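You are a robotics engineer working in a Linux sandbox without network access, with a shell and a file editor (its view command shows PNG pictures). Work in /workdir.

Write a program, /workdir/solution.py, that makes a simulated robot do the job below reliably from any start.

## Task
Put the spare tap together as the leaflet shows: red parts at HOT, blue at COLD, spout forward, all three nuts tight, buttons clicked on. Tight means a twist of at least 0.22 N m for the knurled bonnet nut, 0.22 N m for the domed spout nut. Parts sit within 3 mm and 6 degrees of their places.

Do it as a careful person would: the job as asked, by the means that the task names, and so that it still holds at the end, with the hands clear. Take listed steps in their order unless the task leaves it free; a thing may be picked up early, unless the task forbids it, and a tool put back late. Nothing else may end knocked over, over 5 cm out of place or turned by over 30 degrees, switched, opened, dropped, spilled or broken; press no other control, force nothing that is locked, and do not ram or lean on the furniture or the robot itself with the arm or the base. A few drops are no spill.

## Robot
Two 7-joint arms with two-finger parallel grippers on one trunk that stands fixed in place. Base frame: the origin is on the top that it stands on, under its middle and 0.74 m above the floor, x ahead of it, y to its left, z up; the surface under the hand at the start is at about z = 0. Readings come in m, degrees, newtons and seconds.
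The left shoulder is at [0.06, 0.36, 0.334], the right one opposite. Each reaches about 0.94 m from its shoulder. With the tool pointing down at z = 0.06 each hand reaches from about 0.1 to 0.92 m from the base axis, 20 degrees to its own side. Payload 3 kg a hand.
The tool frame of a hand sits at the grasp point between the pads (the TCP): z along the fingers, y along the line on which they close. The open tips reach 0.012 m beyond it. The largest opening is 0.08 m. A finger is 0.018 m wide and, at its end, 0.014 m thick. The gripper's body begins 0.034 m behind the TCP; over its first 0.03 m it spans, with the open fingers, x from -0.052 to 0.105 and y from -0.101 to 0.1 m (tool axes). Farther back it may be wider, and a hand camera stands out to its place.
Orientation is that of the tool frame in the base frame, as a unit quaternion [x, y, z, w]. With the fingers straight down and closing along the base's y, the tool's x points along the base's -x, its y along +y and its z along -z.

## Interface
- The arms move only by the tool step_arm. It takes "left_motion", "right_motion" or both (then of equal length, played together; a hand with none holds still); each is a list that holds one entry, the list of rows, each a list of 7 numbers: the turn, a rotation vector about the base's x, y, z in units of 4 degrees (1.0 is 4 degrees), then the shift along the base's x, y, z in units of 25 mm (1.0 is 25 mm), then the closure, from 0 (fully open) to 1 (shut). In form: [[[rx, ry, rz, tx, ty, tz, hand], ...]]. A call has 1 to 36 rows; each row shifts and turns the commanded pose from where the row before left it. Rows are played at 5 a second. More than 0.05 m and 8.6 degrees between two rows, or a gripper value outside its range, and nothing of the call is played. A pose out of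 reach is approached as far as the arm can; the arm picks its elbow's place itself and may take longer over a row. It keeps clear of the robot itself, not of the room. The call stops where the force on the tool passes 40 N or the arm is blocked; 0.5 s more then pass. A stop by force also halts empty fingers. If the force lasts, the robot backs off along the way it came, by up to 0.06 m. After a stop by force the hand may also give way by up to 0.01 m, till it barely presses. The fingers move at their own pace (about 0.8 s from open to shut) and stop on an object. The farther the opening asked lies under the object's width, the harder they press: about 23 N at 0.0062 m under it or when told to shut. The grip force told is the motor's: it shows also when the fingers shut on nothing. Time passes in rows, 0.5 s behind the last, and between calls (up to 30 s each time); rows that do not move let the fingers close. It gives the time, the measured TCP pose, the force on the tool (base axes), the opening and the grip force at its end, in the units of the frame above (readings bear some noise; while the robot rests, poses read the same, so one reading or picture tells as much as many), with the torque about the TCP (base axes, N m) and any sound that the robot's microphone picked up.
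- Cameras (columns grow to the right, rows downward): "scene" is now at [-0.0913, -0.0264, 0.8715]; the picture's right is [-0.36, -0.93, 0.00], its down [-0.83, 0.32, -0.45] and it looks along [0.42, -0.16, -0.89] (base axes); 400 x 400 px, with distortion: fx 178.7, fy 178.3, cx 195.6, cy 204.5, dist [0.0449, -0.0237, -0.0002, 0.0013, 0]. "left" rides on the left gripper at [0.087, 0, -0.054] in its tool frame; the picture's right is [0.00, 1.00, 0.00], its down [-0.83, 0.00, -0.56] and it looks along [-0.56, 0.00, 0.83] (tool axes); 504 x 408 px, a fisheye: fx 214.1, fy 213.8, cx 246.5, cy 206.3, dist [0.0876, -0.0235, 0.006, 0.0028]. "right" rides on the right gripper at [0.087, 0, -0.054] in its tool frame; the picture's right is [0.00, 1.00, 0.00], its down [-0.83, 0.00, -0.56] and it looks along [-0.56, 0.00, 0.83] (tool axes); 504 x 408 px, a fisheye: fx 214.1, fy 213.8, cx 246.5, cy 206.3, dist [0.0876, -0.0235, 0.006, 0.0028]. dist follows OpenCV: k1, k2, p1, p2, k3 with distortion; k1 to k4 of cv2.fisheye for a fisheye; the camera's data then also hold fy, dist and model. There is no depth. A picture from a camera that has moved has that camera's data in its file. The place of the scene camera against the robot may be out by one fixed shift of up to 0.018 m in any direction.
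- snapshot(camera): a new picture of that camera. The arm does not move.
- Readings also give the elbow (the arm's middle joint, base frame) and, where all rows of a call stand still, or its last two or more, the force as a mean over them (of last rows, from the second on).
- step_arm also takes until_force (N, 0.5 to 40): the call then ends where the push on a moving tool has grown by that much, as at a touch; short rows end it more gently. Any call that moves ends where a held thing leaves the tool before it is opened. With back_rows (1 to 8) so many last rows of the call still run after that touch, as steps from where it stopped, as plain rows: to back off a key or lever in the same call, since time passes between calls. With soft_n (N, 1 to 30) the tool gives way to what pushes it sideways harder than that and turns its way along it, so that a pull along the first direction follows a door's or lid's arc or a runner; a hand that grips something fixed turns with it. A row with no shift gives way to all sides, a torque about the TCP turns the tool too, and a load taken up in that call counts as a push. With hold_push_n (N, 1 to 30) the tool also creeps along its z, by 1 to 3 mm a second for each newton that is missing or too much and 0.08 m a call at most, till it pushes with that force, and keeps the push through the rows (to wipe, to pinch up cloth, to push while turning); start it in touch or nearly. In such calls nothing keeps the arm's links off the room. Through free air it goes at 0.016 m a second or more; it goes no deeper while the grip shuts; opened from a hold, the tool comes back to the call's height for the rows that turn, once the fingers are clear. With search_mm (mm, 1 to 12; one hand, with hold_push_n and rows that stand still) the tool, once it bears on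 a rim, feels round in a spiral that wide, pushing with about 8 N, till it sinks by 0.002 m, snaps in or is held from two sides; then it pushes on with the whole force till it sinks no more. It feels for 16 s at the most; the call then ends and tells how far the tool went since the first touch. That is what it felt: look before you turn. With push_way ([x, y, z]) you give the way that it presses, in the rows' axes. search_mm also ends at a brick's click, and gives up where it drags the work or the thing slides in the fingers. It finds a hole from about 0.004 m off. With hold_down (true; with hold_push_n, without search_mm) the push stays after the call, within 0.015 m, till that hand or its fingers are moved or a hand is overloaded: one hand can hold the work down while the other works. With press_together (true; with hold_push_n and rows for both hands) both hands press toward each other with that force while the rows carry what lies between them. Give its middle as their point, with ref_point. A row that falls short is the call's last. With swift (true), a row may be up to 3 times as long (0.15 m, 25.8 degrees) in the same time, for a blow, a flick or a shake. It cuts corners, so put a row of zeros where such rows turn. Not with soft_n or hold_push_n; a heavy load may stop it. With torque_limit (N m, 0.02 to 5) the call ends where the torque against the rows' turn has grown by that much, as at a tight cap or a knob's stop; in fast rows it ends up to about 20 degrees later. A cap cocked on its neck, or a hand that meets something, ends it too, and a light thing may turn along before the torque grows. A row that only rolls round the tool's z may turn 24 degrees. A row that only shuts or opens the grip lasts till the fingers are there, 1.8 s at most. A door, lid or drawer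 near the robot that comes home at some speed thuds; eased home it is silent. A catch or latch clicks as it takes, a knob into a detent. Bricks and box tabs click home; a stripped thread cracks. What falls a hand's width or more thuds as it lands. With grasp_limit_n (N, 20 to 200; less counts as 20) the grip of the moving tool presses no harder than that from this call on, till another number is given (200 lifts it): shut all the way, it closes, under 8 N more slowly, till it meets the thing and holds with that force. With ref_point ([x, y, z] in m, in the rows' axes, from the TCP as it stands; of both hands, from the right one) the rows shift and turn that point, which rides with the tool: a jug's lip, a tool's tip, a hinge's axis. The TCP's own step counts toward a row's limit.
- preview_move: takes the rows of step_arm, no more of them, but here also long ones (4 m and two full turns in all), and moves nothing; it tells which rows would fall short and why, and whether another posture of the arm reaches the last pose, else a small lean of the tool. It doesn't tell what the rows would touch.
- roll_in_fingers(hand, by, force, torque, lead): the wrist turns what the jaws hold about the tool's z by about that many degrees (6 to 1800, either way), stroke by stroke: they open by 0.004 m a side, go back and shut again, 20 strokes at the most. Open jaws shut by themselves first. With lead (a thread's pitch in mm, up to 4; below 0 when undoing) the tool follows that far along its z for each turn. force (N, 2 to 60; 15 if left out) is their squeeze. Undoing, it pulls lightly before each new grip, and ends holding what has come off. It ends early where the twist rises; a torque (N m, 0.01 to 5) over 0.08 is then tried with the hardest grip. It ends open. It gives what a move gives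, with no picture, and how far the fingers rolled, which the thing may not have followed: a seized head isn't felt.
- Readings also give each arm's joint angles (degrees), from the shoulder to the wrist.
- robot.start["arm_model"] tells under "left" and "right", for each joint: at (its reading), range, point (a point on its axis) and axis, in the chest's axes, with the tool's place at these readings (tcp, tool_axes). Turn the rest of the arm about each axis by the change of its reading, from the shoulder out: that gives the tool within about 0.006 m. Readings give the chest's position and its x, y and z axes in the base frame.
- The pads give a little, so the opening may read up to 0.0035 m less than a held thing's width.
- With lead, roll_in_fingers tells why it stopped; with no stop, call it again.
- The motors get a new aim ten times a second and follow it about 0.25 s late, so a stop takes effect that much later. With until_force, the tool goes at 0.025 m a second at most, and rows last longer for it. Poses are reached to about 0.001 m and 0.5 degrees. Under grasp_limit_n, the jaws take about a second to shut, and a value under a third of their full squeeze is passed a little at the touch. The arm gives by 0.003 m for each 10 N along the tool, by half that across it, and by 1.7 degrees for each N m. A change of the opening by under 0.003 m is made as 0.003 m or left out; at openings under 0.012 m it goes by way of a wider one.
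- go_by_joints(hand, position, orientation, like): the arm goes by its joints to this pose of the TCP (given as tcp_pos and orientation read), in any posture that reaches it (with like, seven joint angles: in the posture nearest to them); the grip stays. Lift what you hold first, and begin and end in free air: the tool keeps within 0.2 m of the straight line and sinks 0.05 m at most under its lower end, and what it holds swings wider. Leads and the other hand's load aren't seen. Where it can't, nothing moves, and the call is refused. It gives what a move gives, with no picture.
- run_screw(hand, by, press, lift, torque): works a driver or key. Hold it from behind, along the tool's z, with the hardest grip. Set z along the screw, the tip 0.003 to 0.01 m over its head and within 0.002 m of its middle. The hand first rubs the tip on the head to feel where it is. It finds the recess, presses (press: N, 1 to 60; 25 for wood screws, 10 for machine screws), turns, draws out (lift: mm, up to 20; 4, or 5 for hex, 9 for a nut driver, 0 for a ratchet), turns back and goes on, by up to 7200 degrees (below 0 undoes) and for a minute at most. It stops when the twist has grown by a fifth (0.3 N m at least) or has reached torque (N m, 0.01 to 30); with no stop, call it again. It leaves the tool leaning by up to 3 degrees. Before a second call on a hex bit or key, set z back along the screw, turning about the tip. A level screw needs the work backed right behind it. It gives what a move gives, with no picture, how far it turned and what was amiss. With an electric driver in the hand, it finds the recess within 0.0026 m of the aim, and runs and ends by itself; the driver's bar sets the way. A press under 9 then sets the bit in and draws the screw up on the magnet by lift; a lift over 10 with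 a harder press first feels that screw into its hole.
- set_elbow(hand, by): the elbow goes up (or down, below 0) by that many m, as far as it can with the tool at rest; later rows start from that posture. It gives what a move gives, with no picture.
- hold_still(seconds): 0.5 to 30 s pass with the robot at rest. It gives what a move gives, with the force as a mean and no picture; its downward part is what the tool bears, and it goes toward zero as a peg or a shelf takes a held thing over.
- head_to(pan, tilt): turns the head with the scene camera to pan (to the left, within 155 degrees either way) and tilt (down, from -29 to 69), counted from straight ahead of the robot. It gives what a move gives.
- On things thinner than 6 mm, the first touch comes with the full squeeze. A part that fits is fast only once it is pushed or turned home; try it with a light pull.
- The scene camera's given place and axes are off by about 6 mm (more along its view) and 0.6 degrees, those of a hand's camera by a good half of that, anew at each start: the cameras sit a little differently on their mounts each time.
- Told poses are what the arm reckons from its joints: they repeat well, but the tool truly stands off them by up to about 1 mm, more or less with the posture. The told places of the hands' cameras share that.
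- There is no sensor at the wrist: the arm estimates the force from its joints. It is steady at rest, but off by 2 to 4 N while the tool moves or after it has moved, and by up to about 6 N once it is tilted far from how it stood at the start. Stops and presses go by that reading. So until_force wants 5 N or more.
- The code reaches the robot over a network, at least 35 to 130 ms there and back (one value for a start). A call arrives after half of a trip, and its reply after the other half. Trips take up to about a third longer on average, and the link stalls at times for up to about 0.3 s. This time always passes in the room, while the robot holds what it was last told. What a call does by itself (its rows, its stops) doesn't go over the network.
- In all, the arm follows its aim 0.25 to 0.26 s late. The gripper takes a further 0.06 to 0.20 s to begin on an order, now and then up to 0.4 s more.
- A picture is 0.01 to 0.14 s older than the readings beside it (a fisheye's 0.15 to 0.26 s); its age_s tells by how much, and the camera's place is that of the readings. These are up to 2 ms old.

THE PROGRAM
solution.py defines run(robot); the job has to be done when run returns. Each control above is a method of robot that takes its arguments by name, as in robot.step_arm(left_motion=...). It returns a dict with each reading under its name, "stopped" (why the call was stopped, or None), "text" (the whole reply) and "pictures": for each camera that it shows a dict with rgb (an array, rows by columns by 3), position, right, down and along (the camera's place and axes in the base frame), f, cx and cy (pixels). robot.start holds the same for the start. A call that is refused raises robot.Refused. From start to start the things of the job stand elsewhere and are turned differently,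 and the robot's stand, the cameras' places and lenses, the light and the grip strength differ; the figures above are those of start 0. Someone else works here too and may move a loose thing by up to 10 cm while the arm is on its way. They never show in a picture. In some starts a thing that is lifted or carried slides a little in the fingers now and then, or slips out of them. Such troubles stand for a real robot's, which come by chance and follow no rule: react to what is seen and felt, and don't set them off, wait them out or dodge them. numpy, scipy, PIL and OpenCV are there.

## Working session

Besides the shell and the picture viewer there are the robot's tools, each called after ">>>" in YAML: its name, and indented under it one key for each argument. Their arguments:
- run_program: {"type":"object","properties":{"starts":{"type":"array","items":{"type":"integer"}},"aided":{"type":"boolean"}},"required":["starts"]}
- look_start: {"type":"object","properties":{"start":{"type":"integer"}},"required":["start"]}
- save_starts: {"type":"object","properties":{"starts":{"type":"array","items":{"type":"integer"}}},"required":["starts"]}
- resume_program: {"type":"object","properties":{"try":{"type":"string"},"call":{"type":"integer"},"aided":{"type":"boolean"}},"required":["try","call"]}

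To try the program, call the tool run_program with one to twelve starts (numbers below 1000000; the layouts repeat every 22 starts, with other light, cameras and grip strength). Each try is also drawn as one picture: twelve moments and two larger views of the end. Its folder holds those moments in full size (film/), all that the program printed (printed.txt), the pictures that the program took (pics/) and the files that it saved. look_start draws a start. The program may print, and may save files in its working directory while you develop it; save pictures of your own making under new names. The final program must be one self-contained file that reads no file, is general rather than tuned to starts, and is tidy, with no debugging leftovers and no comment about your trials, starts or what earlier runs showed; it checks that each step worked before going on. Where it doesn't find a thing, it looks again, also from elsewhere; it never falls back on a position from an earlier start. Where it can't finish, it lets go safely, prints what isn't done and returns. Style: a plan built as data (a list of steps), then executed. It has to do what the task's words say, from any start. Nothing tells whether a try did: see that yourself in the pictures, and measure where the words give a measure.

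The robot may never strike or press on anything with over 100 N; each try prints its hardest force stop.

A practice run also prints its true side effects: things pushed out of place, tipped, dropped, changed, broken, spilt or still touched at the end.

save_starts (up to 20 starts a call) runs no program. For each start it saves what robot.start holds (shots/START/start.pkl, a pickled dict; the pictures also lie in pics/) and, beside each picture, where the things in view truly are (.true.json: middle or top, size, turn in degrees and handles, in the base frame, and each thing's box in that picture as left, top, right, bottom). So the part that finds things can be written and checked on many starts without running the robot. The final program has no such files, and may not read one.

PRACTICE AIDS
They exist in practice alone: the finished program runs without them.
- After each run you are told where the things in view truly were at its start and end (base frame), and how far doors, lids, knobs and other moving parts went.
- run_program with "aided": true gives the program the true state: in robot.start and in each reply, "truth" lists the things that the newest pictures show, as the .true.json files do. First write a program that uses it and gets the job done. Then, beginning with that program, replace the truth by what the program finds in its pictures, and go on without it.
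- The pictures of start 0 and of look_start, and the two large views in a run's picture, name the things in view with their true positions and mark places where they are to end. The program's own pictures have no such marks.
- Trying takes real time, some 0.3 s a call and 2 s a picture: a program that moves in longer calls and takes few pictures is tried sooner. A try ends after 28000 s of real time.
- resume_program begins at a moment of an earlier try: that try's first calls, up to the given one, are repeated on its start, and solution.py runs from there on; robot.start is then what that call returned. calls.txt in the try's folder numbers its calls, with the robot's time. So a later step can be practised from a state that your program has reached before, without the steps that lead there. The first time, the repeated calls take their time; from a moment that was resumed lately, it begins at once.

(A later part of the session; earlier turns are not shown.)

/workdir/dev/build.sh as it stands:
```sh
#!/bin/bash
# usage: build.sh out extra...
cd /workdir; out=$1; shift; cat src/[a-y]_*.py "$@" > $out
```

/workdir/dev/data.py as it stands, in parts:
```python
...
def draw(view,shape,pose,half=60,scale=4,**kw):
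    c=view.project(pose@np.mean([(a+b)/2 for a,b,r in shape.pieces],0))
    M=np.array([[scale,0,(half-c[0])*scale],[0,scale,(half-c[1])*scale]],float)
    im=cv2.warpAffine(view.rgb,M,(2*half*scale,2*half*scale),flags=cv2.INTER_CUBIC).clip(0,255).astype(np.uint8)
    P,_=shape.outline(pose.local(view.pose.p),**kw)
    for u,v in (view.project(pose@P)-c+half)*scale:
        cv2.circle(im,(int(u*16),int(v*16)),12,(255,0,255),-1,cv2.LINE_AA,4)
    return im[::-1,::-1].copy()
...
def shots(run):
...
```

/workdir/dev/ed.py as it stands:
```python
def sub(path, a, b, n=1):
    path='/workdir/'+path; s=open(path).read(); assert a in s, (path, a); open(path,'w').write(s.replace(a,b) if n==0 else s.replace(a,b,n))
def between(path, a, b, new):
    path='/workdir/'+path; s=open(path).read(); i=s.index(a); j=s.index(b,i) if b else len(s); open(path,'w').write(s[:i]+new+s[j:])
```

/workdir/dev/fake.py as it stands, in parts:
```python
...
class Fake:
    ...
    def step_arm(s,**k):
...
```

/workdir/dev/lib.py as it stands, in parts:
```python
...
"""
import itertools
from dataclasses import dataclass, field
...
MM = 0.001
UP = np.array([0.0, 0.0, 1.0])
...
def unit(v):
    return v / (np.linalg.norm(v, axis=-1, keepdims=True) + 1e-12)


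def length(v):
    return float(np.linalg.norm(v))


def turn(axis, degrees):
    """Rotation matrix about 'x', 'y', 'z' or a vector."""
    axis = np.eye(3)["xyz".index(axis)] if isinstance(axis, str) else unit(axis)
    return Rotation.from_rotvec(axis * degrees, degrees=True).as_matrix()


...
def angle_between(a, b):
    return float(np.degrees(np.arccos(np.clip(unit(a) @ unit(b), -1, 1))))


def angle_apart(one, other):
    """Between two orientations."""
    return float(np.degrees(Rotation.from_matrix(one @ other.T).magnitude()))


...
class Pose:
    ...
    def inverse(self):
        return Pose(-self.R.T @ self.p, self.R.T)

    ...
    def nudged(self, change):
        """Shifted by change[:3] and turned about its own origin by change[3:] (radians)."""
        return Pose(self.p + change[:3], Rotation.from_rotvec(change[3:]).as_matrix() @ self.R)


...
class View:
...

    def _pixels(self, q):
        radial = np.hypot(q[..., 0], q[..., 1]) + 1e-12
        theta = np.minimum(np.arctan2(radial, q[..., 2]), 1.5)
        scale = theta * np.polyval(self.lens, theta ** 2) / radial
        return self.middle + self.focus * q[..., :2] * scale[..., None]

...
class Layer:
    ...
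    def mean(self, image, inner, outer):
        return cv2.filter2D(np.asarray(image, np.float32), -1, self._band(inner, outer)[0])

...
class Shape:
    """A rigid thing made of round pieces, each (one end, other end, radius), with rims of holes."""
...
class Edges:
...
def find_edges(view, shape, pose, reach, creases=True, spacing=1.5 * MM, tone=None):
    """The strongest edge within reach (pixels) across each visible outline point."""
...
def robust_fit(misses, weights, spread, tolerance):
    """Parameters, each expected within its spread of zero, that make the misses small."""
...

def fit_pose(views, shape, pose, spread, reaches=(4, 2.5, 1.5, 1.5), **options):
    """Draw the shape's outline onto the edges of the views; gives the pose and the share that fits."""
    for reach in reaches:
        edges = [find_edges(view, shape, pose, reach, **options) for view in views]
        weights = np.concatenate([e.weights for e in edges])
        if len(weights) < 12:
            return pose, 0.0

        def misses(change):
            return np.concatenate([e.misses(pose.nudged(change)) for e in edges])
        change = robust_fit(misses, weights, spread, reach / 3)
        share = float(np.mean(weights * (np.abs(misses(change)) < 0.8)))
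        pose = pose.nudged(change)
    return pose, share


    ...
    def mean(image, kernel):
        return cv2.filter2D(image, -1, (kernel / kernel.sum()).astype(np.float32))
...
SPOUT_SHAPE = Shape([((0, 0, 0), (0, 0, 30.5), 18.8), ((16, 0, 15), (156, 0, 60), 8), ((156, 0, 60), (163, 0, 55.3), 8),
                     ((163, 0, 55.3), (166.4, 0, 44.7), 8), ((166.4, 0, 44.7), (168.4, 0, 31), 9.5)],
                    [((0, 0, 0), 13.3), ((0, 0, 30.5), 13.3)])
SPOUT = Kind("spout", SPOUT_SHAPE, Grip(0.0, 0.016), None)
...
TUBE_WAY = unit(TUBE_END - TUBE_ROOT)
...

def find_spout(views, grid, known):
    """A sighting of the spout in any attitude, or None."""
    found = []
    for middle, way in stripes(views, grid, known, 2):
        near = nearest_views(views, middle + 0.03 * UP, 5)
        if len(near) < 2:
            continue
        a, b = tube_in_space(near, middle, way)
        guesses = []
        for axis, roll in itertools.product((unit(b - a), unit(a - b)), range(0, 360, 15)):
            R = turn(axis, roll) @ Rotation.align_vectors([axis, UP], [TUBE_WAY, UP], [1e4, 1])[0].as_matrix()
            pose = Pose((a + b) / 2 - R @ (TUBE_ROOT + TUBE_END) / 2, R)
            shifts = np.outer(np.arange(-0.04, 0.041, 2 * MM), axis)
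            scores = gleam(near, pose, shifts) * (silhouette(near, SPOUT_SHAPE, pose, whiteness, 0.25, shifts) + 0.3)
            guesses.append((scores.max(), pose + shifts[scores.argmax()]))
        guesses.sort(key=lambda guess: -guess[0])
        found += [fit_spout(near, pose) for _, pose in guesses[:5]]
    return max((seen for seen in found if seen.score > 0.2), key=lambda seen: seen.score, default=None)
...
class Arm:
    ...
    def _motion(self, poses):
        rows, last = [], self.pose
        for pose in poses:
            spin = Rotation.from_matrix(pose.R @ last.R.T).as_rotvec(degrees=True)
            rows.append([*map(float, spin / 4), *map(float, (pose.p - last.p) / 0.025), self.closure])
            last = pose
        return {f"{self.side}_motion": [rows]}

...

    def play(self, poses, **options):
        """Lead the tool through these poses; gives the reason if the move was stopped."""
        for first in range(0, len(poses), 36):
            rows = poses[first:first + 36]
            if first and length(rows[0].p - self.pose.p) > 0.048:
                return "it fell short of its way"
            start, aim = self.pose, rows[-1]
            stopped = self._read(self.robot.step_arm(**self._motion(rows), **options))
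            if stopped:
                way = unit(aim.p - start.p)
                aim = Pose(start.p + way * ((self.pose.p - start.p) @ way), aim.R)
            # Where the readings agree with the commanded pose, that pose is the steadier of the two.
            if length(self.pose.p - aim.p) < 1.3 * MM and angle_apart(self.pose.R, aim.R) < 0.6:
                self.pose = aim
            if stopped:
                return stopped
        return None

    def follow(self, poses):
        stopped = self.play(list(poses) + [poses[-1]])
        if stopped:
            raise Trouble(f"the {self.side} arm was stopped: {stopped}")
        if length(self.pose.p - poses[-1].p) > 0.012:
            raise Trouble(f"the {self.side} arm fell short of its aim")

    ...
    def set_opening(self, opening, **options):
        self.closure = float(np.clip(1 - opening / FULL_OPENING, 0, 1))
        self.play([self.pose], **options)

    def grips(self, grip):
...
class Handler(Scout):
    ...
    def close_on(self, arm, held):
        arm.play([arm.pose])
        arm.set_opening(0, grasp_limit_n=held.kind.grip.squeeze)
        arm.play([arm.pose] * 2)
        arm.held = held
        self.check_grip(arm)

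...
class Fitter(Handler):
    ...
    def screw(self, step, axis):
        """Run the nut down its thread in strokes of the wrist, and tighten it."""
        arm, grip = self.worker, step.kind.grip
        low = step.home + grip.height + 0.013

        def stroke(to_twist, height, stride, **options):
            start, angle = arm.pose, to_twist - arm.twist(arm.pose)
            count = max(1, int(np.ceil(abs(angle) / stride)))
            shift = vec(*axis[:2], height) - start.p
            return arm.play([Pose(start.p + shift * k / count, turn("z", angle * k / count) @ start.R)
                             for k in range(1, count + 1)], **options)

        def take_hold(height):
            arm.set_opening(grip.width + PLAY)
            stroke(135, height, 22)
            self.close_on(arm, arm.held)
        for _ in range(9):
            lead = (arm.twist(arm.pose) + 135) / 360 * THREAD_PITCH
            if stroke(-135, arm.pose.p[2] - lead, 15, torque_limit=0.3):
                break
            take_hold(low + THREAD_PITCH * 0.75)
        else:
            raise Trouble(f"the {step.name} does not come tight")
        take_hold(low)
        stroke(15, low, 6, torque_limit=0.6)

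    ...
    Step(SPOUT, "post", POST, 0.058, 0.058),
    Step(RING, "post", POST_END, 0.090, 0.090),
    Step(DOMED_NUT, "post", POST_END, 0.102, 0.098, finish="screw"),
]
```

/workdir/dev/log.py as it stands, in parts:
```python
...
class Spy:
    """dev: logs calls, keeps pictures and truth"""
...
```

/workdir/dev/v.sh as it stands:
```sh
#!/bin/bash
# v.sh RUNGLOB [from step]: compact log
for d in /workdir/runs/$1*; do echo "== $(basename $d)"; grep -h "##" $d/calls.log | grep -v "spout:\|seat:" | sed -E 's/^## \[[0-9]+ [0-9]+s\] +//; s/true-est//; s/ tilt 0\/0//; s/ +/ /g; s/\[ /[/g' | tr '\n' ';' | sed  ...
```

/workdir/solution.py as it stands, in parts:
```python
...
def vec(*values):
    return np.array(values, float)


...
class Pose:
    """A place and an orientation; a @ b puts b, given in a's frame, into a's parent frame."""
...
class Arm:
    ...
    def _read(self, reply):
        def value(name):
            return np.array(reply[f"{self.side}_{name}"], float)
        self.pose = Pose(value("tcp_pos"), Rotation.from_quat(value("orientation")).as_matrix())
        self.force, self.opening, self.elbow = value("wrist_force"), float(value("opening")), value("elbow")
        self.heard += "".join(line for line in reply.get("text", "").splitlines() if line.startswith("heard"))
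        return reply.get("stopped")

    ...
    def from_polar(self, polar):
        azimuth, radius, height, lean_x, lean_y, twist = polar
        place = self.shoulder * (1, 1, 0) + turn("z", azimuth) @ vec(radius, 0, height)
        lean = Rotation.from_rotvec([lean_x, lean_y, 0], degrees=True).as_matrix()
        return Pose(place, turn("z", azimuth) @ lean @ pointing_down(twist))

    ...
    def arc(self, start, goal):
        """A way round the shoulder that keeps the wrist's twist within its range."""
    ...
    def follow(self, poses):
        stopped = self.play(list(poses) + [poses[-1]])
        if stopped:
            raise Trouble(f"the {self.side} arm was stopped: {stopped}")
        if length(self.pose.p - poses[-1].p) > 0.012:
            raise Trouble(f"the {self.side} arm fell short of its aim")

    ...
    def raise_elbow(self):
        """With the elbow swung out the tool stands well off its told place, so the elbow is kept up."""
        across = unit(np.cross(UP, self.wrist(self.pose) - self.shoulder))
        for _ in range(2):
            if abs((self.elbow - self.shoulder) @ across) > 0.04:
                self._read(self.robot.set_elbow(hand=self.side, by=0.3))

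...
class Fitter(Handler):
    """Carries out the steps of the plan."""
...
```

```bash
cd /workdir; dev/v.sh 027; grep -v "^##" runs/027_start1/calls.log | awk '$1>=62 && $1<=75 || $1>=120 && $1<=140' | cut -c1-220
```

```text
== 027_start1

 12 spout at the post;scan [381.9 -437.1 23.8];close spout [414.6 -363.7] right lean2 0.25 moved [0. 0.] [-0.8 0.3 0.5] tilt 61/67 yaw -31.0/-46;held [0.2 0.3 0.5] tilt 61/67 yaw -30.0/-46 op17.6;pass right 130 stations 40.0 115.0 roll -165;held [0.2 -0.5 -1.4] tilt 122/128 yaw 91.0/256 op17.3;pass left 190 stations 114.0 40.0 roll 5;held [-1.4 0.7 -0.5] tilt 93/99 yaw 94.0/253 op17.6;held [-1.6 0.2 -0.9] tilt 5/1 yaw -89.0/270 op17.6;refit [-2.8 -0.1 -3.9] tilt 5/5 yaw -89.0/-90;port [2. -0.4];12 Trouble: the spout at the post does not go in @ carry_out:1778 > lower:1717;set aside spout [439.9 -641.8 -1.8];
 12 spout at the post;scan [376. -604.1 29.8];close spout [443. -642.7] right lean7 0.33 moved [0. 0.] [-1.2 0.5 3.6] tilt 11/11 yaw -120.0/239;held [-0.2 0.5 3.6] tilt 11/11 yaw -120.0/239 op17.6;held [0.1 0.1 2.7] tilt 3/0 yaw -89.0/270 op17.6;refit [-0.5 -0.4 0.2] tilt 3/3 yaw -89.0/270;port [0.5 -0.4];foot -2.9 [-1.9 1.8 0.6] ;done [-1.8 -1. -3. ] tilt 3/0 yaw -89.0/270;
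 13 bearing ring at the post;close bearing ring [255.8 -282.9] right lean40 0.95 moved [-0.8 0.7] [0. -0.8 0. ];held [0.7 -0.4 0. ] op35.8;set aside bearing ring [312.6 -572.4 -0. ];close bearing ring [312.6 -572.4] right lean0 0.93 moved [-0.2 0. ] [0.6 -0.6 -0. ];held [1.6 -0.6 -0. ] op37.1;held [0.7 0.8 -0.1] op37.1;port [-0.4 -0.4];foot -1.0 [-2.4 0.7 2.1] ;done [0.2 0.1 -1. ] tilt 3/0;
 14 domed nut at the post;close domed nut [338.5 3.9] right lean0 0.56 moved [-0.9 -1.3] [0.4 0.4 0. ];held [0.4 0.4 0. ] op37.4;held [0. 0.1 -0. ] op37.4;port [0.8 -0.2];foot -1.3 [-0.9 -0.6 1.1] ;done [-1.1 -0. -2. ];finished;

62 snapshot {'camera': 'right'} []
64 718 bring_over l 36 rz66 dz73.4 c0.40  [349.8 655.  349.7] F [ 1.5  0.3 -0.2] Tz-0.04 op48.3 gf0  
65 720 bring_over l 6 rz6 dz10.3 c0.40  [300.8 703.9 360.4] F [ 0.6 -1.   0.4] Tz0.02 op48.3 gf0  
67 725 bring_over r 21 rz4 dz-128.1 c1.00  [ 386.5 -199.1  160.3] F [-0.4 -0.5  0.8] Tz-0.12 op17.6 gf37  
68 726 bring_over r 1 rz0 dz0.0 c1.00  [ 386.5 -199.1  160.4] F [-0.4 -0.6  0.7] Tz-0.12 op17.6 gf37  
69 snapshot {'camera': 'right'} []
70 727 lower r 3 rz-1 dz-23.9 c1.00  [ 388.1 -199.7  136.3] F [-0.3  1.2  1. ] Tz-0.08 op17.6 gf37  
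71 729 lower r 36 rz0 dz-53.9 c1.00 {'until_force': 6.0} [ 387.7 -199.9  128.8] F [-2.4  1.8 -2.5] Tz-0.07 op17.6 gf37 ['stopped in row 8 (right hand): the force on the tool changed'] 
72 733 lower r 2 rz0 dz0.0 c1.00 {'hold_push_n': 8, 'search_mm': 4, 'push_way': [0, 0, -1]} [ 383.8 -199.7  109.4] F [-1.8  1.2 -0.5] Tz0.32 op17.6 gf37 ['stopped in row 2 (right hand): it sank and bears again, or i'] 
73 735  r 6 rz0 dz50.0 c1.00  [ 383.3 -199.7  158.5] F [-1.3 -0.7 -1.5] Tz-0.21 op17.6 gf37  
75 741 set_aside r 18 rz-30 dz-91.4 c1.00  [ 393.9 -613.7   68.4] F [-3.8  0.6 -0.3] Tz-0.41 op17.6 gf37  
120 818 take r 36 rz-203 dz43.6 c0.40  [ 275.5 -279.5  181. ] F [-0.7  3.6 -3. ] Tz-0.04 op47.7 gf0  
121 820 take r 7 rz-5 dz-125.2 c0.40  [ 267.5 -283.2   55.8] F [-4.   0.2 -0.2] Tz-0.47 op47.7 gf0  
122 821 look_closely r 1 rz0 dz0.0 c0.40  [ 267.5 -283.1   55.8] F [-4.   0.1 -0.2] Tz-0.47 op47.7 gf0  
123 snapshot {'camera': 'right'} []
124 822 take r 2 rz0 dz0.0 c0.40  [ 266.9 -281.7   55.8] F [-4.2 -0.7 -0.6] Tz-0.50 op47.7 gf0  
125 824 take r 11 rz0 dz-40.0 c0.40 {'until_force': 8} [ 257.4 -285.2   15.7] F [-0.9  1.2  0.6] Tz-0.08 op47.7 gf0  
126 825 take r 1 rz0 dz0.0 c0.40  [ 257.7 -285.2   15.9] F [-0.7  1.3  0.6] Tz-0.07 op47.7 gf0  
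127 826 take r 1 rz0 dz0.0 c1.00 {'grasp_limit_n': 200.0} [ 257.6 -285.2   15.9] F [-0.7  1.1  0.4] Tz-0.08 op35.8 gf37  
128 827 take r 2 rz0 dz0.0 c1.00  [ 257.6 -285.2   15.9] F [-0.9  1.2  0.5] Tz-0.07 op35.8 gf37  
129 828 take r 2 rz0 dz4.0 c1.00  [ 257.4 -285.2   19.7] F [-1.4  0.5 -1.6] Tz-0.42 op35.8 gf37  
130 830 take r 5 rz-0 dz36.0 c1.00  [ 267.2 -281.5   55.8] F [-3.3  1.  -2.8] Tz-0.40 op35.8 gf37  
131 831 carry_out r 1 rz0 dz0.0 c1.00  [ 267.2 -281.6   55.7] F [-3.2  1.  -2.8] Tz-0.40 op35.8 gf37  
132 snapshot {'camera': 'right'} []
134 837 set_aside r 28 rz-0 dz0.0 c1.00  [ 315.1 -575.4   56.2] F [-0.5  1.6  1.8] Tz-0.24 op35.8 gf37  
135 set_elbow {'hand': 'right', 'by': 0.3} []
136 set_elbow {'hand': 'right', 'by': 0.3} []
137 842 set_aside r 9 rz0 dz-33.7 c1.00 {'until_force': 6} [ 314.7 -575.    22.9] F [-0.9  1.5  2.8] Tz-0.09 op35.8 gf37  
138 844 set_aside r 7 rz0 dz-8.0 c1.00 {'until_force': 6} [ 315.1 -575.4   15.8] F [-1.1  3.7  6.6] Tz-0.05 op35.8 gf37  
139 845 set_aside r 1 rz0 dz0.0 c0.40  [ 315.3 -575.3   14.9] F [-0.2  2.1  4.2] Tz-0.09 op48.0 gf0  
140 846 set_aside r 3 rz0 dz40.0 c0.40  [ 314.9 -575.6   55. ] F [-1.3  1.  -2.1] Tz-0.26 op48.0 gf0  
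```

View /workdir/runs/027_start1/film.png

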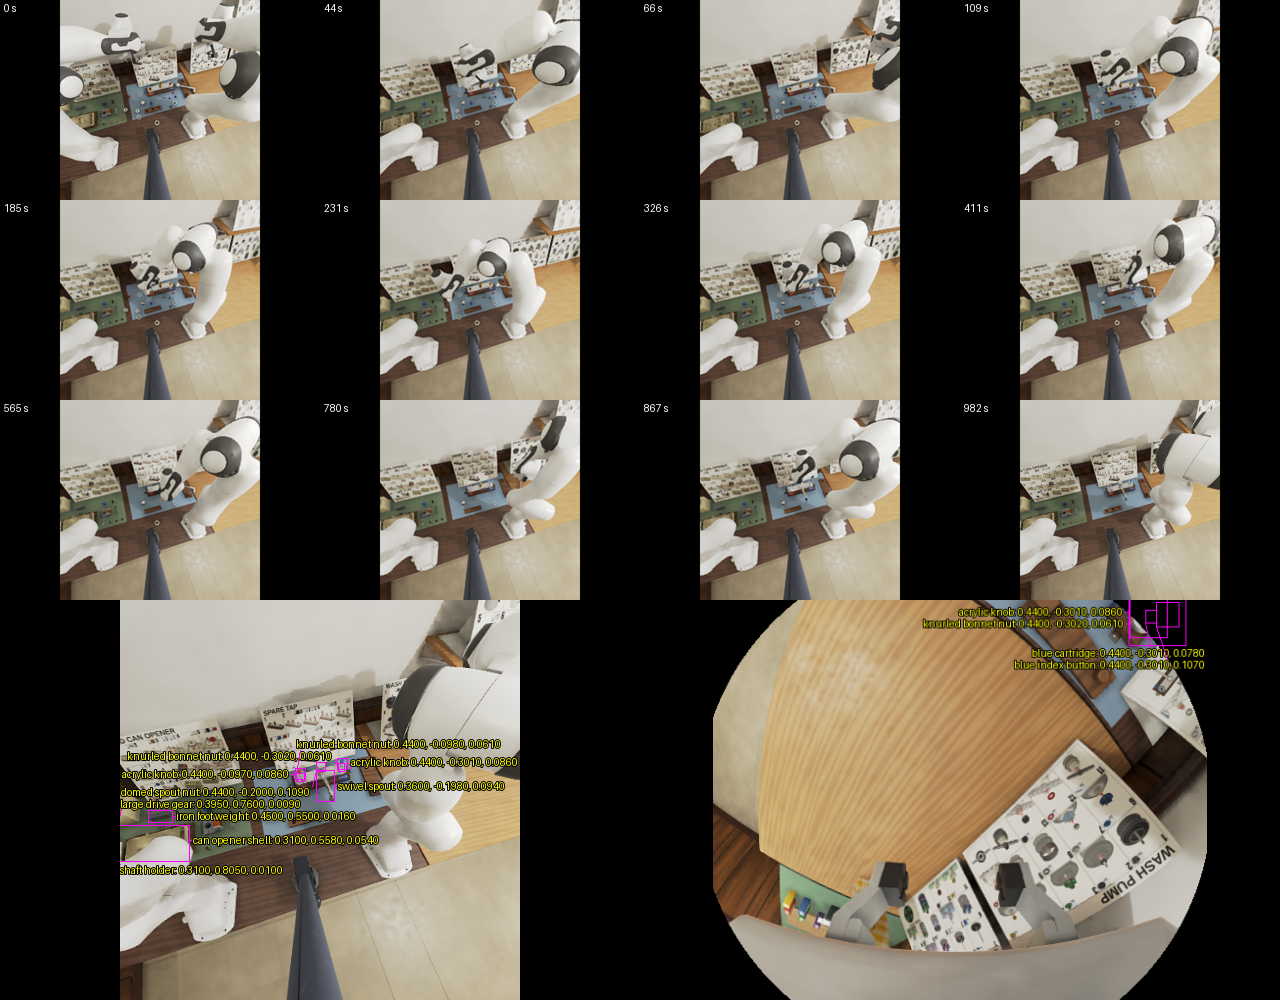

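```bash
cd /workdir; grep -v "^##" runs/027_start1/calls.log | awk '$1>=104 && $1<=112 || $1>=180 && $1<=222' | grep -v "set_opening\|snapshot" | cut -c1-200 | sed -E 's/ +/ /g; s/stopped in row//' | awk '{$2="";print}'
cat > dev/t21.py <<'E'
from data import *
V=[v for v in shots('027_start1') if v.held and v.held.kind is SPOUT]
ims=[]
for v in V:
    print(v.n,v.tag,v.side)
    ims.append(draw(v,SPOUT_SHAPE,v.arm@v.held.pose,half=200,scale=1))
cv2.imwrite('/tmp/a.png',np.vstack([np.hstack(ims[:3]),np.hstack(ims[3:6])])[...,::-1])
E
cd dev; python t21.py
```

```text
104  take r 2 rz0 dz0.0 c1.00 [ 380.3 -605.9 22.5] F [0.1 3. 1.7] Tz-0.05 op17.6 gf37
105  take r 2 rz0 dz4.0 c1.00 [ 380.9 -605.8 25.4] F [-1.1 2.2 -3.5] Tz-0.10 op17.6 gf37
106  take r 5 rz0 dz36.0 c1.00 [ 380.4 -605.4 61.9] F [ 1.2 0.9 -2.1] Tz-0.32 op17.6 gf37
107  carry_out r 1 rz0 dz0.0 c1.00 [ 380.4 -605.4 62.1] F [ 1.4 1. -2.2] Tz-0.30 op17.6 gf37
110  bring_over r 19 rz31 dz104.2 c1.00 [ 373.5 -199. 167. ] F [-1.2 0.5 -3.5] Tz-0.20 op17.6 gf37
111  bring_over r 1 rz0 dz0.0 c1.00 [ 373.6 -199.2 167. ] F [-1.2 0.5 -3.4] Tz-0.20 op17.6 gf37
180  bring_over r 20 rz100 dz91.1 c1.00 [ 440. -199.8 146.9] F [-0.6 -0.8 0.2] Tz0.06 op37.4 gf37
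181  {'hand': 'right', 'by': 0.3} []
182  {'hand': 'right', 'by': 0.3} []
183  bring_over r 1 rz0 dz0.0 c1.00 [ 439.9 -200. 147.1] F [-2. 1.2 -0.2] Tz0.03 op37.4 gf37
185  lower r 3 rz0 dz-22.9 c1.00 [ 440.8 -199.8 123.9] F [-0.5 -1.2 0.1] Tz0.03 op37.4 gf37
186  lower r 7 rz-0 dz-9.7 c1.00 {'until_force': 6.0} [ 440.6 -199.5 116.7] F [-0.9 -0.6 1.1] Tz-0.15 op37.4 gf37 [' 7 (right hand): the force on the tool changed']
187  screw r 18 rz-267 dz-1.1 c1.00 {'torque_limit': 0.3} [ 439.8 -199.3 115.5] F [-3.6 -0.4 2.1] Tz-0.05 op37.4 gf37
188  screw r 1 rz0 dz0.0 c0.40 [ 441. -199.7 115.4] F [-0.6 -0.6 0.2] Tz-0.08 op48.3 gf0
189  screw r 13 rz270 dz0.6 c0.40 [ 442.7 -200.8 114.7] F [-0.4 0. 0.9] Tz-0.10 op48.3 gf0
190  screw r 1 rz0 dz0.0 c0.40 [ 442.5 -200.7 114.7] F [-0.2 -0.5 0.9] Tz0.05 op48.3 gf0
191  screw r 1 rz0 dz0.0 c1.00 {'grasp_limit_n': 200.0} [ 441.7 -199.3 114.9] F [ 0.6 6.1 -1. ] Tz-0.21 op37.4 gf37
192  screw r 2 rz0 dz0.0 c1.00 [ 441.7 -199.3 114.9] F [ 0.6 6.1 -0.9] Tz-0.19 op37.4 gf37
193  screw r 19 rz-270 dz-1.1 c1.00 {'torque_limit': 0.3} [ 439.4 -198.3 113.2] F [-11.2 9.5 2.3] Tz-0.29 op37.4 gf36
194  screw r 1 rz0 dz0.0 c0.40 [ 439.4 -198.3 113.2] F [-0.9 0.4 0. ] Tz-0.32 op48.3 gf0
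195  screw r 13 rz270 dz2.9 c0.40 [ 444.4 -202.3 115.3] F [-2.3 0.7 -0.2] Tz-0.08 op48.3 gf0
196  screw r 1 rz0 dz0.0 c0.40 [ 444.4 -202.2 115.5] F [-2.2 0.4 -0.5] Tz-0.10 op48.3 gf0
197  screw r 1 rz0 dz0.0 c1.00 {'grasp_limit_n': 200.0} [ 442.8 -198.5 115.4] F [-3.7 10.8 -1.6] Tz-0.24 op37.4 gf37
198  screw r 2 rz0 dz0.0 c1.00 [ 442.8 -198.5 115.4] F [-2.4 12. -1.7] Tz-0.24 op37.4 gf37
199  screw r 19 rz-270 dz-1.1 c1.00 {'torque_limit': 0.3} [ 440.5 -201.1 114. ] F [-4.6 12.7 -0.9] Tz-0.06 op36.5 gf33
200  screw r 1 rz0 dz0.0 c0.40 [ 440.5 -201.1 114. ] F [-1.4 1.5 -0.9] Tz-0.10 op48.3 gf0
201  screw r 13 rz270 dz1.9 c0.40 [ 442.4 -203.7 115. ] F [1.7 1.2 0. ] Tz-0.15 op48.3 gf0
202  screw r 1 rz0 dz0.0 c0.40 [ 442.3 -203.8 115.1] F [ 1.4 1.1 -0.2] Tz-0.11 op48.3 gf0
203  screw r 1 rz0 dz0.0 c1.00 {'grasp_limit_n': 200.0} [ 440.7 -199.5 115.1] F [-3.4 14.5 -1.5] Tz-0.06 op36.5 gf37
204  screw r 2 rz0 dz0.0 c1.00 [ 440.7 -199.5 115.1] F [-4. 14.4 -1.5] Tz-0.14 op36.5 gf37
205  screw r 18 rz-270 dz-1.1 c1.00 {'torque_limit': 0.3} [ 439.8 -199. 114. ] F [-7.4 14.1 2.7] Tz0.01 op36.5 gf37
206  screw r 1 rz0 dz0.0 c0.40 [ 439.7 -199. 113.9] F [ 1.5 -1.4 -0.9] Tz0.00 op48.3 gf0
207  screw r 13 rz270 dz2.1 c0.40 [ 443.4 -204.4 115.8] F [-0.8 6.1 0.5] Tz-0.30 op49.0 gf2
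208  screw r 1 rz0 dz0.0 c0.40 [ 443.3 -204.5 115.8] F [-1.1 6. 0.6] Tz-0.25 op49.0 gf2
209  screw r 1 rz0 dz0.0 c1.00 {'grasp_limit_n': 200.0} [ 440.7 -199.5 115.8] F [-7.6 20.3 1.2] Tz-0.25 op37.4 gf37
210  screw r 2 rz0 dz0.0 c1.00 [ 440.7 -199.5 115.8] F [-7.8 20.2 1.3] Tz-0.27 op37.4 gf37
211  screw r 19 rz-270 dz-1.1 c1.00 {'torque_limit': 0.3} [ 443.7 -202. 115.7] F [ 0.4 3.2 -1.4] Tz-0.37 op36.2 gf37 [' 5 (right hand): the torque grew by the amount']
212  screw r 1 rz0 dz0.0 c0.40 [ 443.8 -202.1 115.7] F [ 0.2 1.9 -1.9] Tz-0.04 op48.3 gf0
213  screw r 3 rz53 dz-0.7 c0.40 [ 441.1 -199.6 115.5] F [-0.9 0. -1.1] Tz-0.05 op48.3 gf0
214  screw r 1 rz0 dz0.0 c0.40 [ 441.2 -199.6 115.5] F [-0.9 -0.1 -1.1] Tz-0.02 op48.3 gf0
215  screw r 1 rz0 dz0.0 c1.00 {'grasp_limit_n': 200.0} [ 441. -199.3 115.4] F [-1.3 -0.4 -0.7] Tz-0.08 op37.1 gf36
216  screw r 2 rz0 dz0.0 c1.00 [ 441. -199.3 115.4] F [-1.2 0. -1.1] Tz-0.19 op37.1 gf37
217  screw r 21 rz-120 dz-0.5 c1.00 {'torque_limit': 0.6} [ 441.1 -199.9 115.3] F [ 1.4 1.7 -1.5] Tz-0.09 op36.5 gf35 [' 8 (right hand): the torque grew by the amount']
218  carry_out r 1 rz0 dz0.0 c0.40 [ 441.1 -199.9 115.2] F [ 0.4 1.3 -1.5] Tz-0.17 op48.6 gf0
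219  carry_out r 6 rz0 dz50.0 c0.40 [ 440.7 -199.5 165.5] F [-1.2 0.5 -0.8] Tz-0.32 op48.6 gf0
220  confirm r 1 rz0 dz0.0 c0.40 [ 440.7 -199.5 165.3] F [-1.2 0.6 -0.9] Tz-0.32 op48.6 gf0
30 carry_out right
46 bring_over left
62 bring_over right
69 bring_over right
108 carry_out right
112 bring_over right
```

View /tmp/a.png

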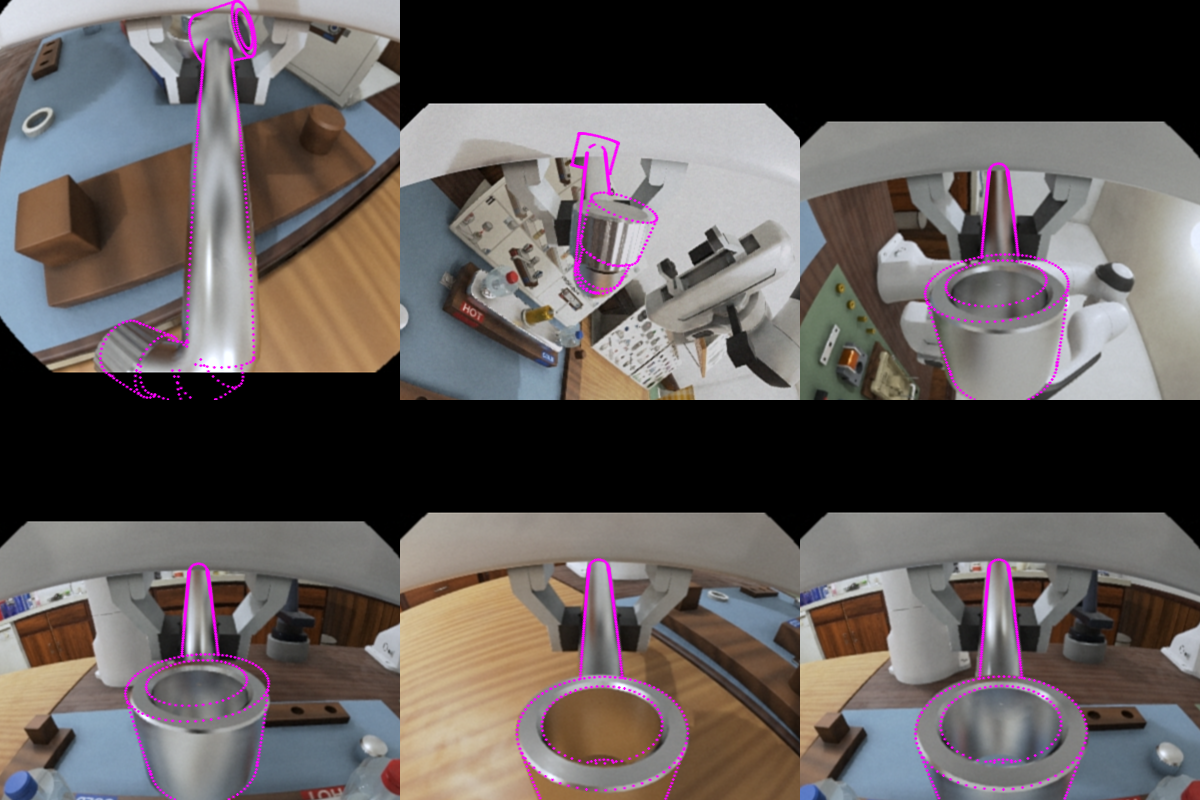

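```bash
cd /workdir; grep -v "^##" runs/026_start1/calls.log | grep screw | grep -v " r [12] " | head -24 | sed -E 's/ +/ /g; s/stopped in row//; s/\{.torque_limit.: /T/' | awk '{$2="";$3="";print}' | cut -c1-120
cat > dev/r2.py <<'E'


def run(robot):
    global SPY
    SPY = Spy(robot); f = Fitter(SPY); a = f.arms[1]; a.closure = 0.4
    a.follow(a.arc(a.pose, Pose(vec(.44, -.2, .2), a.from_polar((22.8, .41, .2, 0, 0, a.twist_middle + 135)).R))); a.raise_elbow()
    p0 = a.pose.p.copy()
    def step(deg, n, still=0, **k):
        a._read(SPY.step_arm(right_motion=[[[0, 0, deg / 4 / n, 0, 0, 0, .4]] * n + [[0.0] * 6 + [.4]] * still], **k))
        return ((a.pose.p - p0) * 1000).round(1).tolist()
    for n, still, k in ((13, 0, {}), (13, 3, {}), (18, 0, {}), (36, 0, {}), (18, 0, dict(torque_limit=.5))):
        print(n, still, k, [step(s * 270, n, still, **k) for s in (-1, 1, -1, 1)], SPY.q['right'])
E
dev/build.sh solution.py dev/log.py dev/r2.py
```

```text
207   r 18 rz-265 dz-1.1 c1.00 T0.3} [439.7 -97.2 76.6] F [-9.3 -1.7 3. ] Tz-0.04 op33.6 gf37
209   r 13 rz270 dz-1.5 c0.44 [445.1 -97. 74.7] F [-0.7 0.4 -0.2] Tz-0.03 op44.8 gf0
213   r 18 rz-270 dz-1.1 c1.00 T0.3} [439.4 -96.9 73.5] F [-15.5 4.5 3.8] Tz-0.09 op33.0 gf34
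215   r 13 rz270 dz1.6 c0.44 [445.3 -99.3 74.2] F [-1.6 0.3 -1.6] Tz-0.18 op45.1 gf0
219   r 19 rz-270 dz-1.1 c1.00 T0.3} [ 441. -101.7 73.3] F [-0.6 -3. -2.2] Tz-0.15 op32.6 gf36 [' 9 (right hand): the to
221   r 5 rz108 dz0.7 c0.44 [441.9 -97.3 74. ] F [-0.3 -1.2 -0.1] Tz-0.13 op44.8 gf0
225   r 20 rz-120 dz0.0 c1.00 T0.6} [440.2 -99.6 73.6] F [-6.1 -4.8 0.5] Tz-0.02 op33.9 gf37
250   r 16 rz-231 dz-1.0 c1.00 T0.3} [ 440. -301.6 77.1] F [-5.1 3.4 1. ] Tz-0.08 op33.0 gf37
252   r 13 rz270 dz-2.0 c0.44 [ 442.3 -303.9 74. ] F [-0.5 -0.5 -2. ] Tz-0.03 op45.1 gf0
256   r 19 rz-270 dz-1.1 c1.00 T0.3} [ 440. -300.6 73.8] F [-3.9 14.4 6.1] Tz-0.05 op33.0 gf37
258   r 13 rz270 dz1.3 c0.44 [ 441.6 -307.5 73.7] F [ 1.3 2.4 -0.5] Tz-0.11 op45.4 gf2
262   r 19 rz-271 dz-1.1 c1.00 T0.3} [ 440.4 -304.3 73.8] F [-3.1 18.1 8.5] Tz-0.19 op33.0 gf37
264   r 13 rz270 dz1.3 c0.44 [ 441.8 -307.5 73.8] F [0.5 4.5 1.9] Tz-0.19 op45.4 gf3
268   r 18 rz-269 dz-1.1 c1.00 T0.3} [ 437.6 -303.6 73.7] F [-0.2 -2.1 -0.8] Tz-0.27 op33.0 gf37 [' 12 (right hand): the
270   r 8 rz158 dz0.3 c0.44 [ 440.8 -302.7 73.7] F [-0.1 -0.8 -2.2] Tz-0.21 op44.8 gf0
274   r 20 rz-120 dz0.0 c1.00 T0.6} [ 439.3 -303.9 73.5] F [-3.4 2.4 0. ] Tz-0.11 op33.0 gf35
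```

>>> resume_program:
  try: "026_start1"
  call: 417

```text
start 1: the program ran to its end; ended at 717 s after 23 calls; force stops 0; side effects: none; picture: runs/028_start1/film.png
truly, at the start (base frame, m): rubber valve seat middle [0.314, -0.313, 0.006], turned 6.0 degrees; red cartridge middle [0.44, 0.117, 0.03], turned 144.0 degrees; acrylic knob middle [0.212, 0.067, 0.016], turned -176.0 degrees; rubber valve seat middle [0.228, -0.234, 0.006], turned -4.0 degrees; blue cartridge middle [0.309, -0.07, 0.03], turned 24.0 degrees; acrylic knob middle [0.424, 0.013, 0.016], turned 65.0 degrees; spray diverter middle [0.337, -0.209, 0.017], turned -21.0 degrees; nylon bearing ring middle [0.122, -0.071, 0.004], turned 136.0 degrees; nylon bearing ring middle [0.255, -0.283, 0.004], turned -2.0 degrees; swivel spout middle [0.379, -0.444, 0.025], turned -31.0 degrees; knurled bonnet nut middle [0.274, 0.067, 0.008], turned -108.0 degrees; red index button middle [0.36, -0.308, 0.005], turned -75.0 degrees; knurled bonnet nut middle [0.315, 0.167, 0.008], turned 53.0 degrees; blue index button middle [0.317, -0.256, 0.005], turned -40.0 degrees; domed spout nut middle [0.338, 0.003, 0.013], turned -110.0 degrees; tap leaflet middle [0.626, -0.21, 0.133], turned -89.0 degrees
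truly, at the end (base frame, m): acrylic knob middle [0.44, -0.097, 0.086], turned 144.0 degrees; acrylic knob middle [0.44, -0.301, 0.086], turned 35.0 degrees; spray diverter middle [0.44, -0.2, 0.097], turned -21.0 degrees; nylon bearing ring middle [0.44, -0.2, 0.054], turned 60.0 degrees; nylon bearing ring middle [0.255, -0.283, 0.004], turned -2.0 degrees; swivel spout middle [0.379, -0.444, 0.025], turned -31.0 degrees; knurled bonnet nut middle [0.44, -0.302, 0.061], turned 82.0 degrees; red index button middle [0.44, -0.097, 0.107], turned -26.0 degrees; knurled bonnet nut middle [0.44, -0.098, 0.061], turned 121.0 degrees; blue index button middle [0.44, -0.301, 0.107], turned -31.0 degrees; domed spout nut middle [0.338, 0.003, 0.013], turned -110.0 degrees; tap leaflet middle [0.626, -0.21, 0.133], turned -89.0 degrees; cartridge holder middle [0.25, -0.07, 0.007], turned -90.0 degrees; spout rest middle [0.382, -0.442, 0.023], turned -94.0 degrees; motor rotor middle [0.31, 0.757, 0.046], turned -90.0 degrees; shaft holder middle [0.31, 0.805, 0.01], turned -90.0 degrees
13 0 {} [[0.4, -0.5, -0.3], [-0.2, 0.0, 0.2], [0.2, -0.3, -0.1], [0.0, -0.3, 0.3]] [  43.2  -11.4  -21.2  152.6   -6.5   38.5 -175.7]
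13 3 {} [[0.5, -0.6, -0.4], [0.0, -0.4, 0.1], [-0.2, -0.2, -0.2], [0.3, -0.1, -0.3]] [  43.7  -11.4  -21.7  152.5   -6.8   38.5 -175. ]
18 0 {} [[0.4, -0.3, -0.2], [0.2, -0.4, 0.1], [0.2, -0.3, 0.4], [0.1, 0.0, 0.4]] [  45.4  -11.7  -23.5  152.6   -7.6   38.3 -174.6]
36 0 {} [[0.3, -0.2, -0.2], [-0.2, 0.3, -0.4], [0.2, -0.3, -0.4], [-0.2, 0.0, -0.3]] [  43.1  -11.4  -21.2  152.7   -6.3   38.4 -175.7]
18 0 {'torque_limit': 0.5} [[0.4, -0.3, -0.1], [0.1, 0.0, 0.0], [0.6, 0.0, 0.1], [0.0, 0.3, -0.1]] [  43.7  -11.5  -21.8  152.6   -6.6   38.4 -175.7]
```

```bash
cd /workdir; PYTHONPATH=dev python - <<'E'
from ed import *
# commanded chain
between('src/g_arm.py','    def play(self, poses','    def follow(self','''    def play(self, poses, give=1.0, **options):
        """Lead the tool through these poses; gives the reason if the move was stopped.

        While the readings agree with the commanded pose, that pose is the steadier of the two and is kept.
        give widens that agreement for moves in which the work bends the arm.
        """
        for first in range(0, len(poses), 36):
            rows = poses[first:first + 36]
            if first and length(rows[0].p - self.pose.p) > 0.048:
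                return "it fell short of its way"
            start, aim = self.pose, rows[-1]
            stopped = self._read(self.robot.step_arm(**self._motion(rows), **options))
            if stopped:
                way = unit(aim.p - start.p)
                aim, give = Pose(start.p + way * ((self.pose.p - start.p) @ way), aim.R), 1.0
            if length(self.pose.p - aim.p) < 1.3 * MM * give and angle_apart(self.pose.R, aim.R) < 0.6 * give:
                self.pose = aim
            if stopped:
                return stopped
        return None

''')
sub('src/g_arm.py','''        self.play([self.pose], **options)
''','''        self.play([self.pose], give=4, **options)
''')
sub('src/j_handle.py','''        arm.play([arm.pose] * 2)
        arm.held = held''','''        arm.play([arm.pose] * 2, give=4)
        arm.held = held''')
sub('src/k_fit.py',"lead, 15, torque_limit=0.3)","lead, 15, give=4, torque_limit=0.3)")
sub('src/k_fit.py',"low, 6, torque_limit=0.6)","low, 6, give=4, torque_limit=0.6)")
sub('src/l_plan.py',"0.090, 0.090","0.088, 0.088")
sub('src/l_plan.py',"0.102, 0.098","0.100, 0.096")
# fits about a frame
between('src/b_wfit.py','def fit_pose(',None,'''def fit_pose(views, shape, pose, spread, reaches=(4, 2.5, 1.5, 1.5), about=None, **options):
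    """Draw the shape's outline onto the edges of the views; gives the pose and the share that fits.

    The spread is along and about the axes of the frame named by about, else the base's at the shape's origin.
    """
    def changed(change):
        frame = about or Pose(pose.p)
        return frame @ Pose(np.zeros(3)).nudged(change) @ frame.inverse() @ pose
    for reach in reaches:
        edges = [find_edges(view, shape, pose, reach, **options) for view in views]
        weights = np.concatenate([e.weights for e in edges])
        if len(weights) < 12:
            return pose, 0.0

        def misses(change):
            return np.concatenate([e.misses(changed(change)) for e in edges])
        change = robust_fit(misses, weights, spread, reach / 3)
        share = float(np.mean(weights * (np.abs(misses(change)) < 0.8)))
        pose = changed(change)
    return pose, share


''')
sub('src/b_view.py','''    def _pixels(self''','''    def from_the_tool(self):
        """The same view with the tool's frame for its base, as it sees what the hand holds."""
        view = copy.copy(self)
        view.pose = self.tool.inverse() @ self.pose
        return view

    def _pixels(self''')
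sub('src/a_head.py','import itertools','import copy\nimport itertools')
sub('src/e_spout.py','def find_spout(','''def spout_in_hand(views, pose):
    """The spout's pose in the tool's frame, where the jaws leave it free to slide, to tip and to roll."""
    views = [view.from_the_tool() for view in views]
    tube = pose.R @ TUBE_WAY
    jaws = Pose(np.zeros(3), turn("y", -np.degrees(np.arctan2(tube[2], tube[0]))))
    starts = [jaws @ Pose(vec(slide, 0, 0), turn("y", tip) @ turn("x", roll)) @ jaws.inverse() @ pose
              for slide in (-0.003, 0.003) for tip in (-9, -4.5, 0, 4.5, 9) for roll in (-8, 0, 8)]
    return max((fit_pose(views, SPOUT_SHAPE, start, [0.004, 0.0005, 0.002, 0.15, 0.1, 0.005], (8, 5, 3, 2, 1.5), about=jaws)
                for start in starts), key=lambda fit: fit[1])


def find_spout(''')
E
dev/build.sh dev/lib.py; cat > dev/t21.py <<'E'
from data import *
V=[v for v in shots('027_start1') if v.held and v.held.kind is SPOUT]
ims=[]
for W in ([V[2]],[V[3]],V[2:4],[V[4]],[V[5]],V[4:6]):
    t0=time.time(); P,s=spout_in_hand(W,W[0].held.pose); v=W[-1]; w=v.arm@P
    t=[t for t in v.truth if 'swivel' in t['name']][0]
    print(v.n,round(s,2),(t['centre']-w@vec(.08,0,.036))*1000,t['tilt'],round(angle_between(w.R[:,2],UP),1),'hub',P.p*1000,Rotation.from_matrix(P.R@W[0].held.pose.R.T).as_rotvec(degrees=True),'%.1fs'%(time.time()-t0))
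    if len(W)==2: ims.append(draw(v,Shape(([(0,0,0),(0,0,30.5),18.8],),[((0,0,30.5),13.3)]),w,half=110,scale=2))
cv2.imwrite('/tmp/a.png',np.hstack(ims)[...,::-1])
E
cd dev; python t21.py
```

```text
62 0.34 [1.8  4.65 0.18] 93 92.9 hub [56.98  0.98  3.25] [-6.13  3.39  0.46] 3.3s
69 0.35 [-1.68 -0.2  -1.22] 5 5.5 hub [59.31  1.05 15.7 ] [-5.59 -2.43  0.76] 3.1s
69 0.3 [-1.58  0.65 -1.01] 5 5.2 hub [59.32  0.98 15.82] [-5.48 -2.28  0.19] 6.0s
108 0.3 [-0.15  1.43  4.17] 11 11.5 hub [75.33  0.56 12.57] [-2.63  0.21 -0.23] 3.4s
112 0.34 [ 0.43 -0.57  2.3 ] 3 2.4 hub [74.34  0.64 12.15] [-2.21 -0.03  0.79] 3.4s
112 0.31 [-0.56 -0.22 -0.07] 3 3.2 hub [74.22  0.66 12.24] [-2.48 -1.76  0.45] 6.5s
```

View /tmp/a.png

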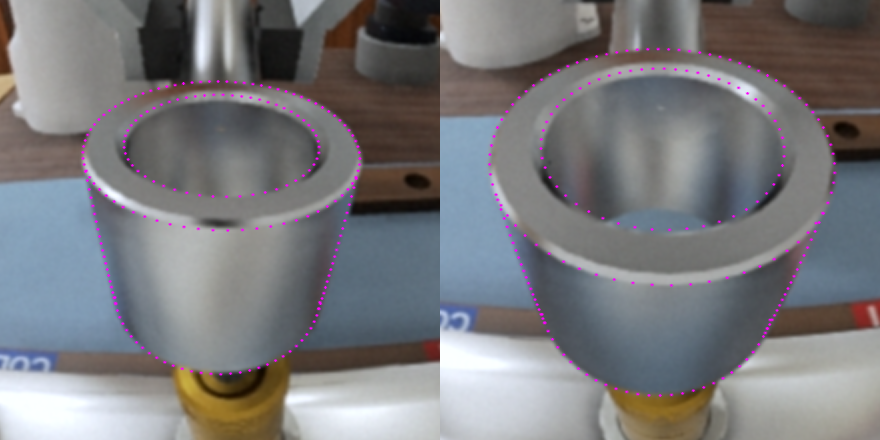

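```bash
cd /workdir/dev; cat > t22.py <<'E'
from data import *
import lib
V=[v for v in shots('027_start1') if v.held and v.held.kind is SPOUT]
G=[V[2:4],V[4:6]]; P0=[spout_in_hand(W[1:],W[0].held.pose)[0] for W in G]
def mk(R,H,c,b,c2):
    return Shape([((0,0,0),(0,0,c),R-c),((0,0,c),(0,0,H-c),R),((0,0,H-c),(0,0,H),R-c),((16,0,15),(156,0,60),8)],[((0,0,H),b+c2),((0,0,H-c2),b)][:1 if c2==0 else 2])
def ev(par):
    sh=mk(*par); out=[]
    for W,P in zip(G,P0):
        tube=P.R@TUBE_WAY; jaws=Pose(np.zeros(3),turn('y',-np.degrees(np.arctan2(tube[2],tube[0]))))
        Q,s=fit_pose([v.from_the_tool() for v in W],sh,P,[.004,.0005,.002,.15,.1,.005],(4,3,2,1.5),about=jaws); v=W[1]; w=v.arm@Q
        t=[t for t in v.truth if 'swivel' in t['name']][0]
        out.append((s,(t['centre']-w@vec(.08,0,.036))*1000,angle_between(w.R[:,2],UP)))
    return out
for par in [(18.8,30.5,.01,13.3,0),(18.8,30.5,1,13.3,0),(18.8,30.5,1,14,0),(19,30,1,14,0),(19,30,1,13.5,0),(19,30,.7,13.6,0),(19,30,1.4,14,0),(19,31,1,14,0),(18.5,30,1,13.5,0),(18.5,30,.7,13.5,0),(19,30,1,14.5,0),(19,29,1,14,0)]:
    print(par,[(round(s,2),e.round(1).tolist(),round(a,1)) for s,e,a in ev(par)])
print([t for t in V[0].truth if 'swivel' in t['name']])
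E
python t22.py
```

```text
(18.8, 30.5, 0.01, 13.3, 0) [(0.37, [-2.2, 0.5, -2.4], 5.4), (0.35, [0.6, -0.5, 2.7], 2.5)]
(18.8, 30.5, 1, 13.3, 0) [(0.31, [-2.5, 0.5, -2.3], 5.5), (0.32, [-0.7, -0.3, -0.2], 2.6)]
(18.8, 30.5, 1, 14, 0) [(0.35, [-2.4, 0.5, -1.9], 5.4), (0.33, [-0.6, -0.5, 0.2], 2.6)]
(19, 30, 1, 14, 0) [(0.28, [-2.2, 0.5, -1.9], 5.1), (0.32, [-0.2, -0.5, 0.2], 2.5)]
(19, 30, 1, 13.5, 0) [(0.29, [-2.8, 0.4, -3.5], 5.0), (0.23, [0.7, -0.7, 3.5], 2.5)]
(19, 30, 0.7, 13.6, 0) [(0.3, [-2.3, 0.5, -2.6], 4.8), (0.33, [-0.3, -0.5, 0.0], 2.6)]
(19, 30, 1.4, 14, 0) [(0.29, [-2.8, 0.5, -2.5], 5.2), (0.24, [0.9, -0.7, 4.5], 2.2)]
(19, 31, 1, 14, 0) [(0.32, [-1.9, 0.6, -1.4], 5.4), (0.35, [-0.2, -0.5, 0.9], 2.6)]
(18.5, 30, 1, 13.5, 0) [(0.33, [-3.3, 0.5, -2.9], 5.4), (0.23, [0.1, -0.6, 3.3], 2.6)]
(18.5, 30, 0.7, 13.5, 0) [(0.33, [-3.1, 0.5, -2.8], 5.0), (0.23, [0.0, -0.6, 2.9], 2.4)]
(19, 30, 1, 14.5, 0) [(0.29, [-1.9, 0.7, -1.1], 4.8), (0.33, [-0.2, -0.5, 0.5], 2.5)]
(19, 29, 1, 14, 0) [(0.24, [-1.5, 0.8, -0.6], 5.0), (0.24, [0.5, -0.6, 2.6], 2.4)]
[{'name': 'swivel spout', 'centre': [0.38, -0.444, 0.065], 'size': [0.038, 0.198, 0.072], 'yaw': -30.0, 'tilt': 61, 'foot_top_z': [0.017, 0.114]}]
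```

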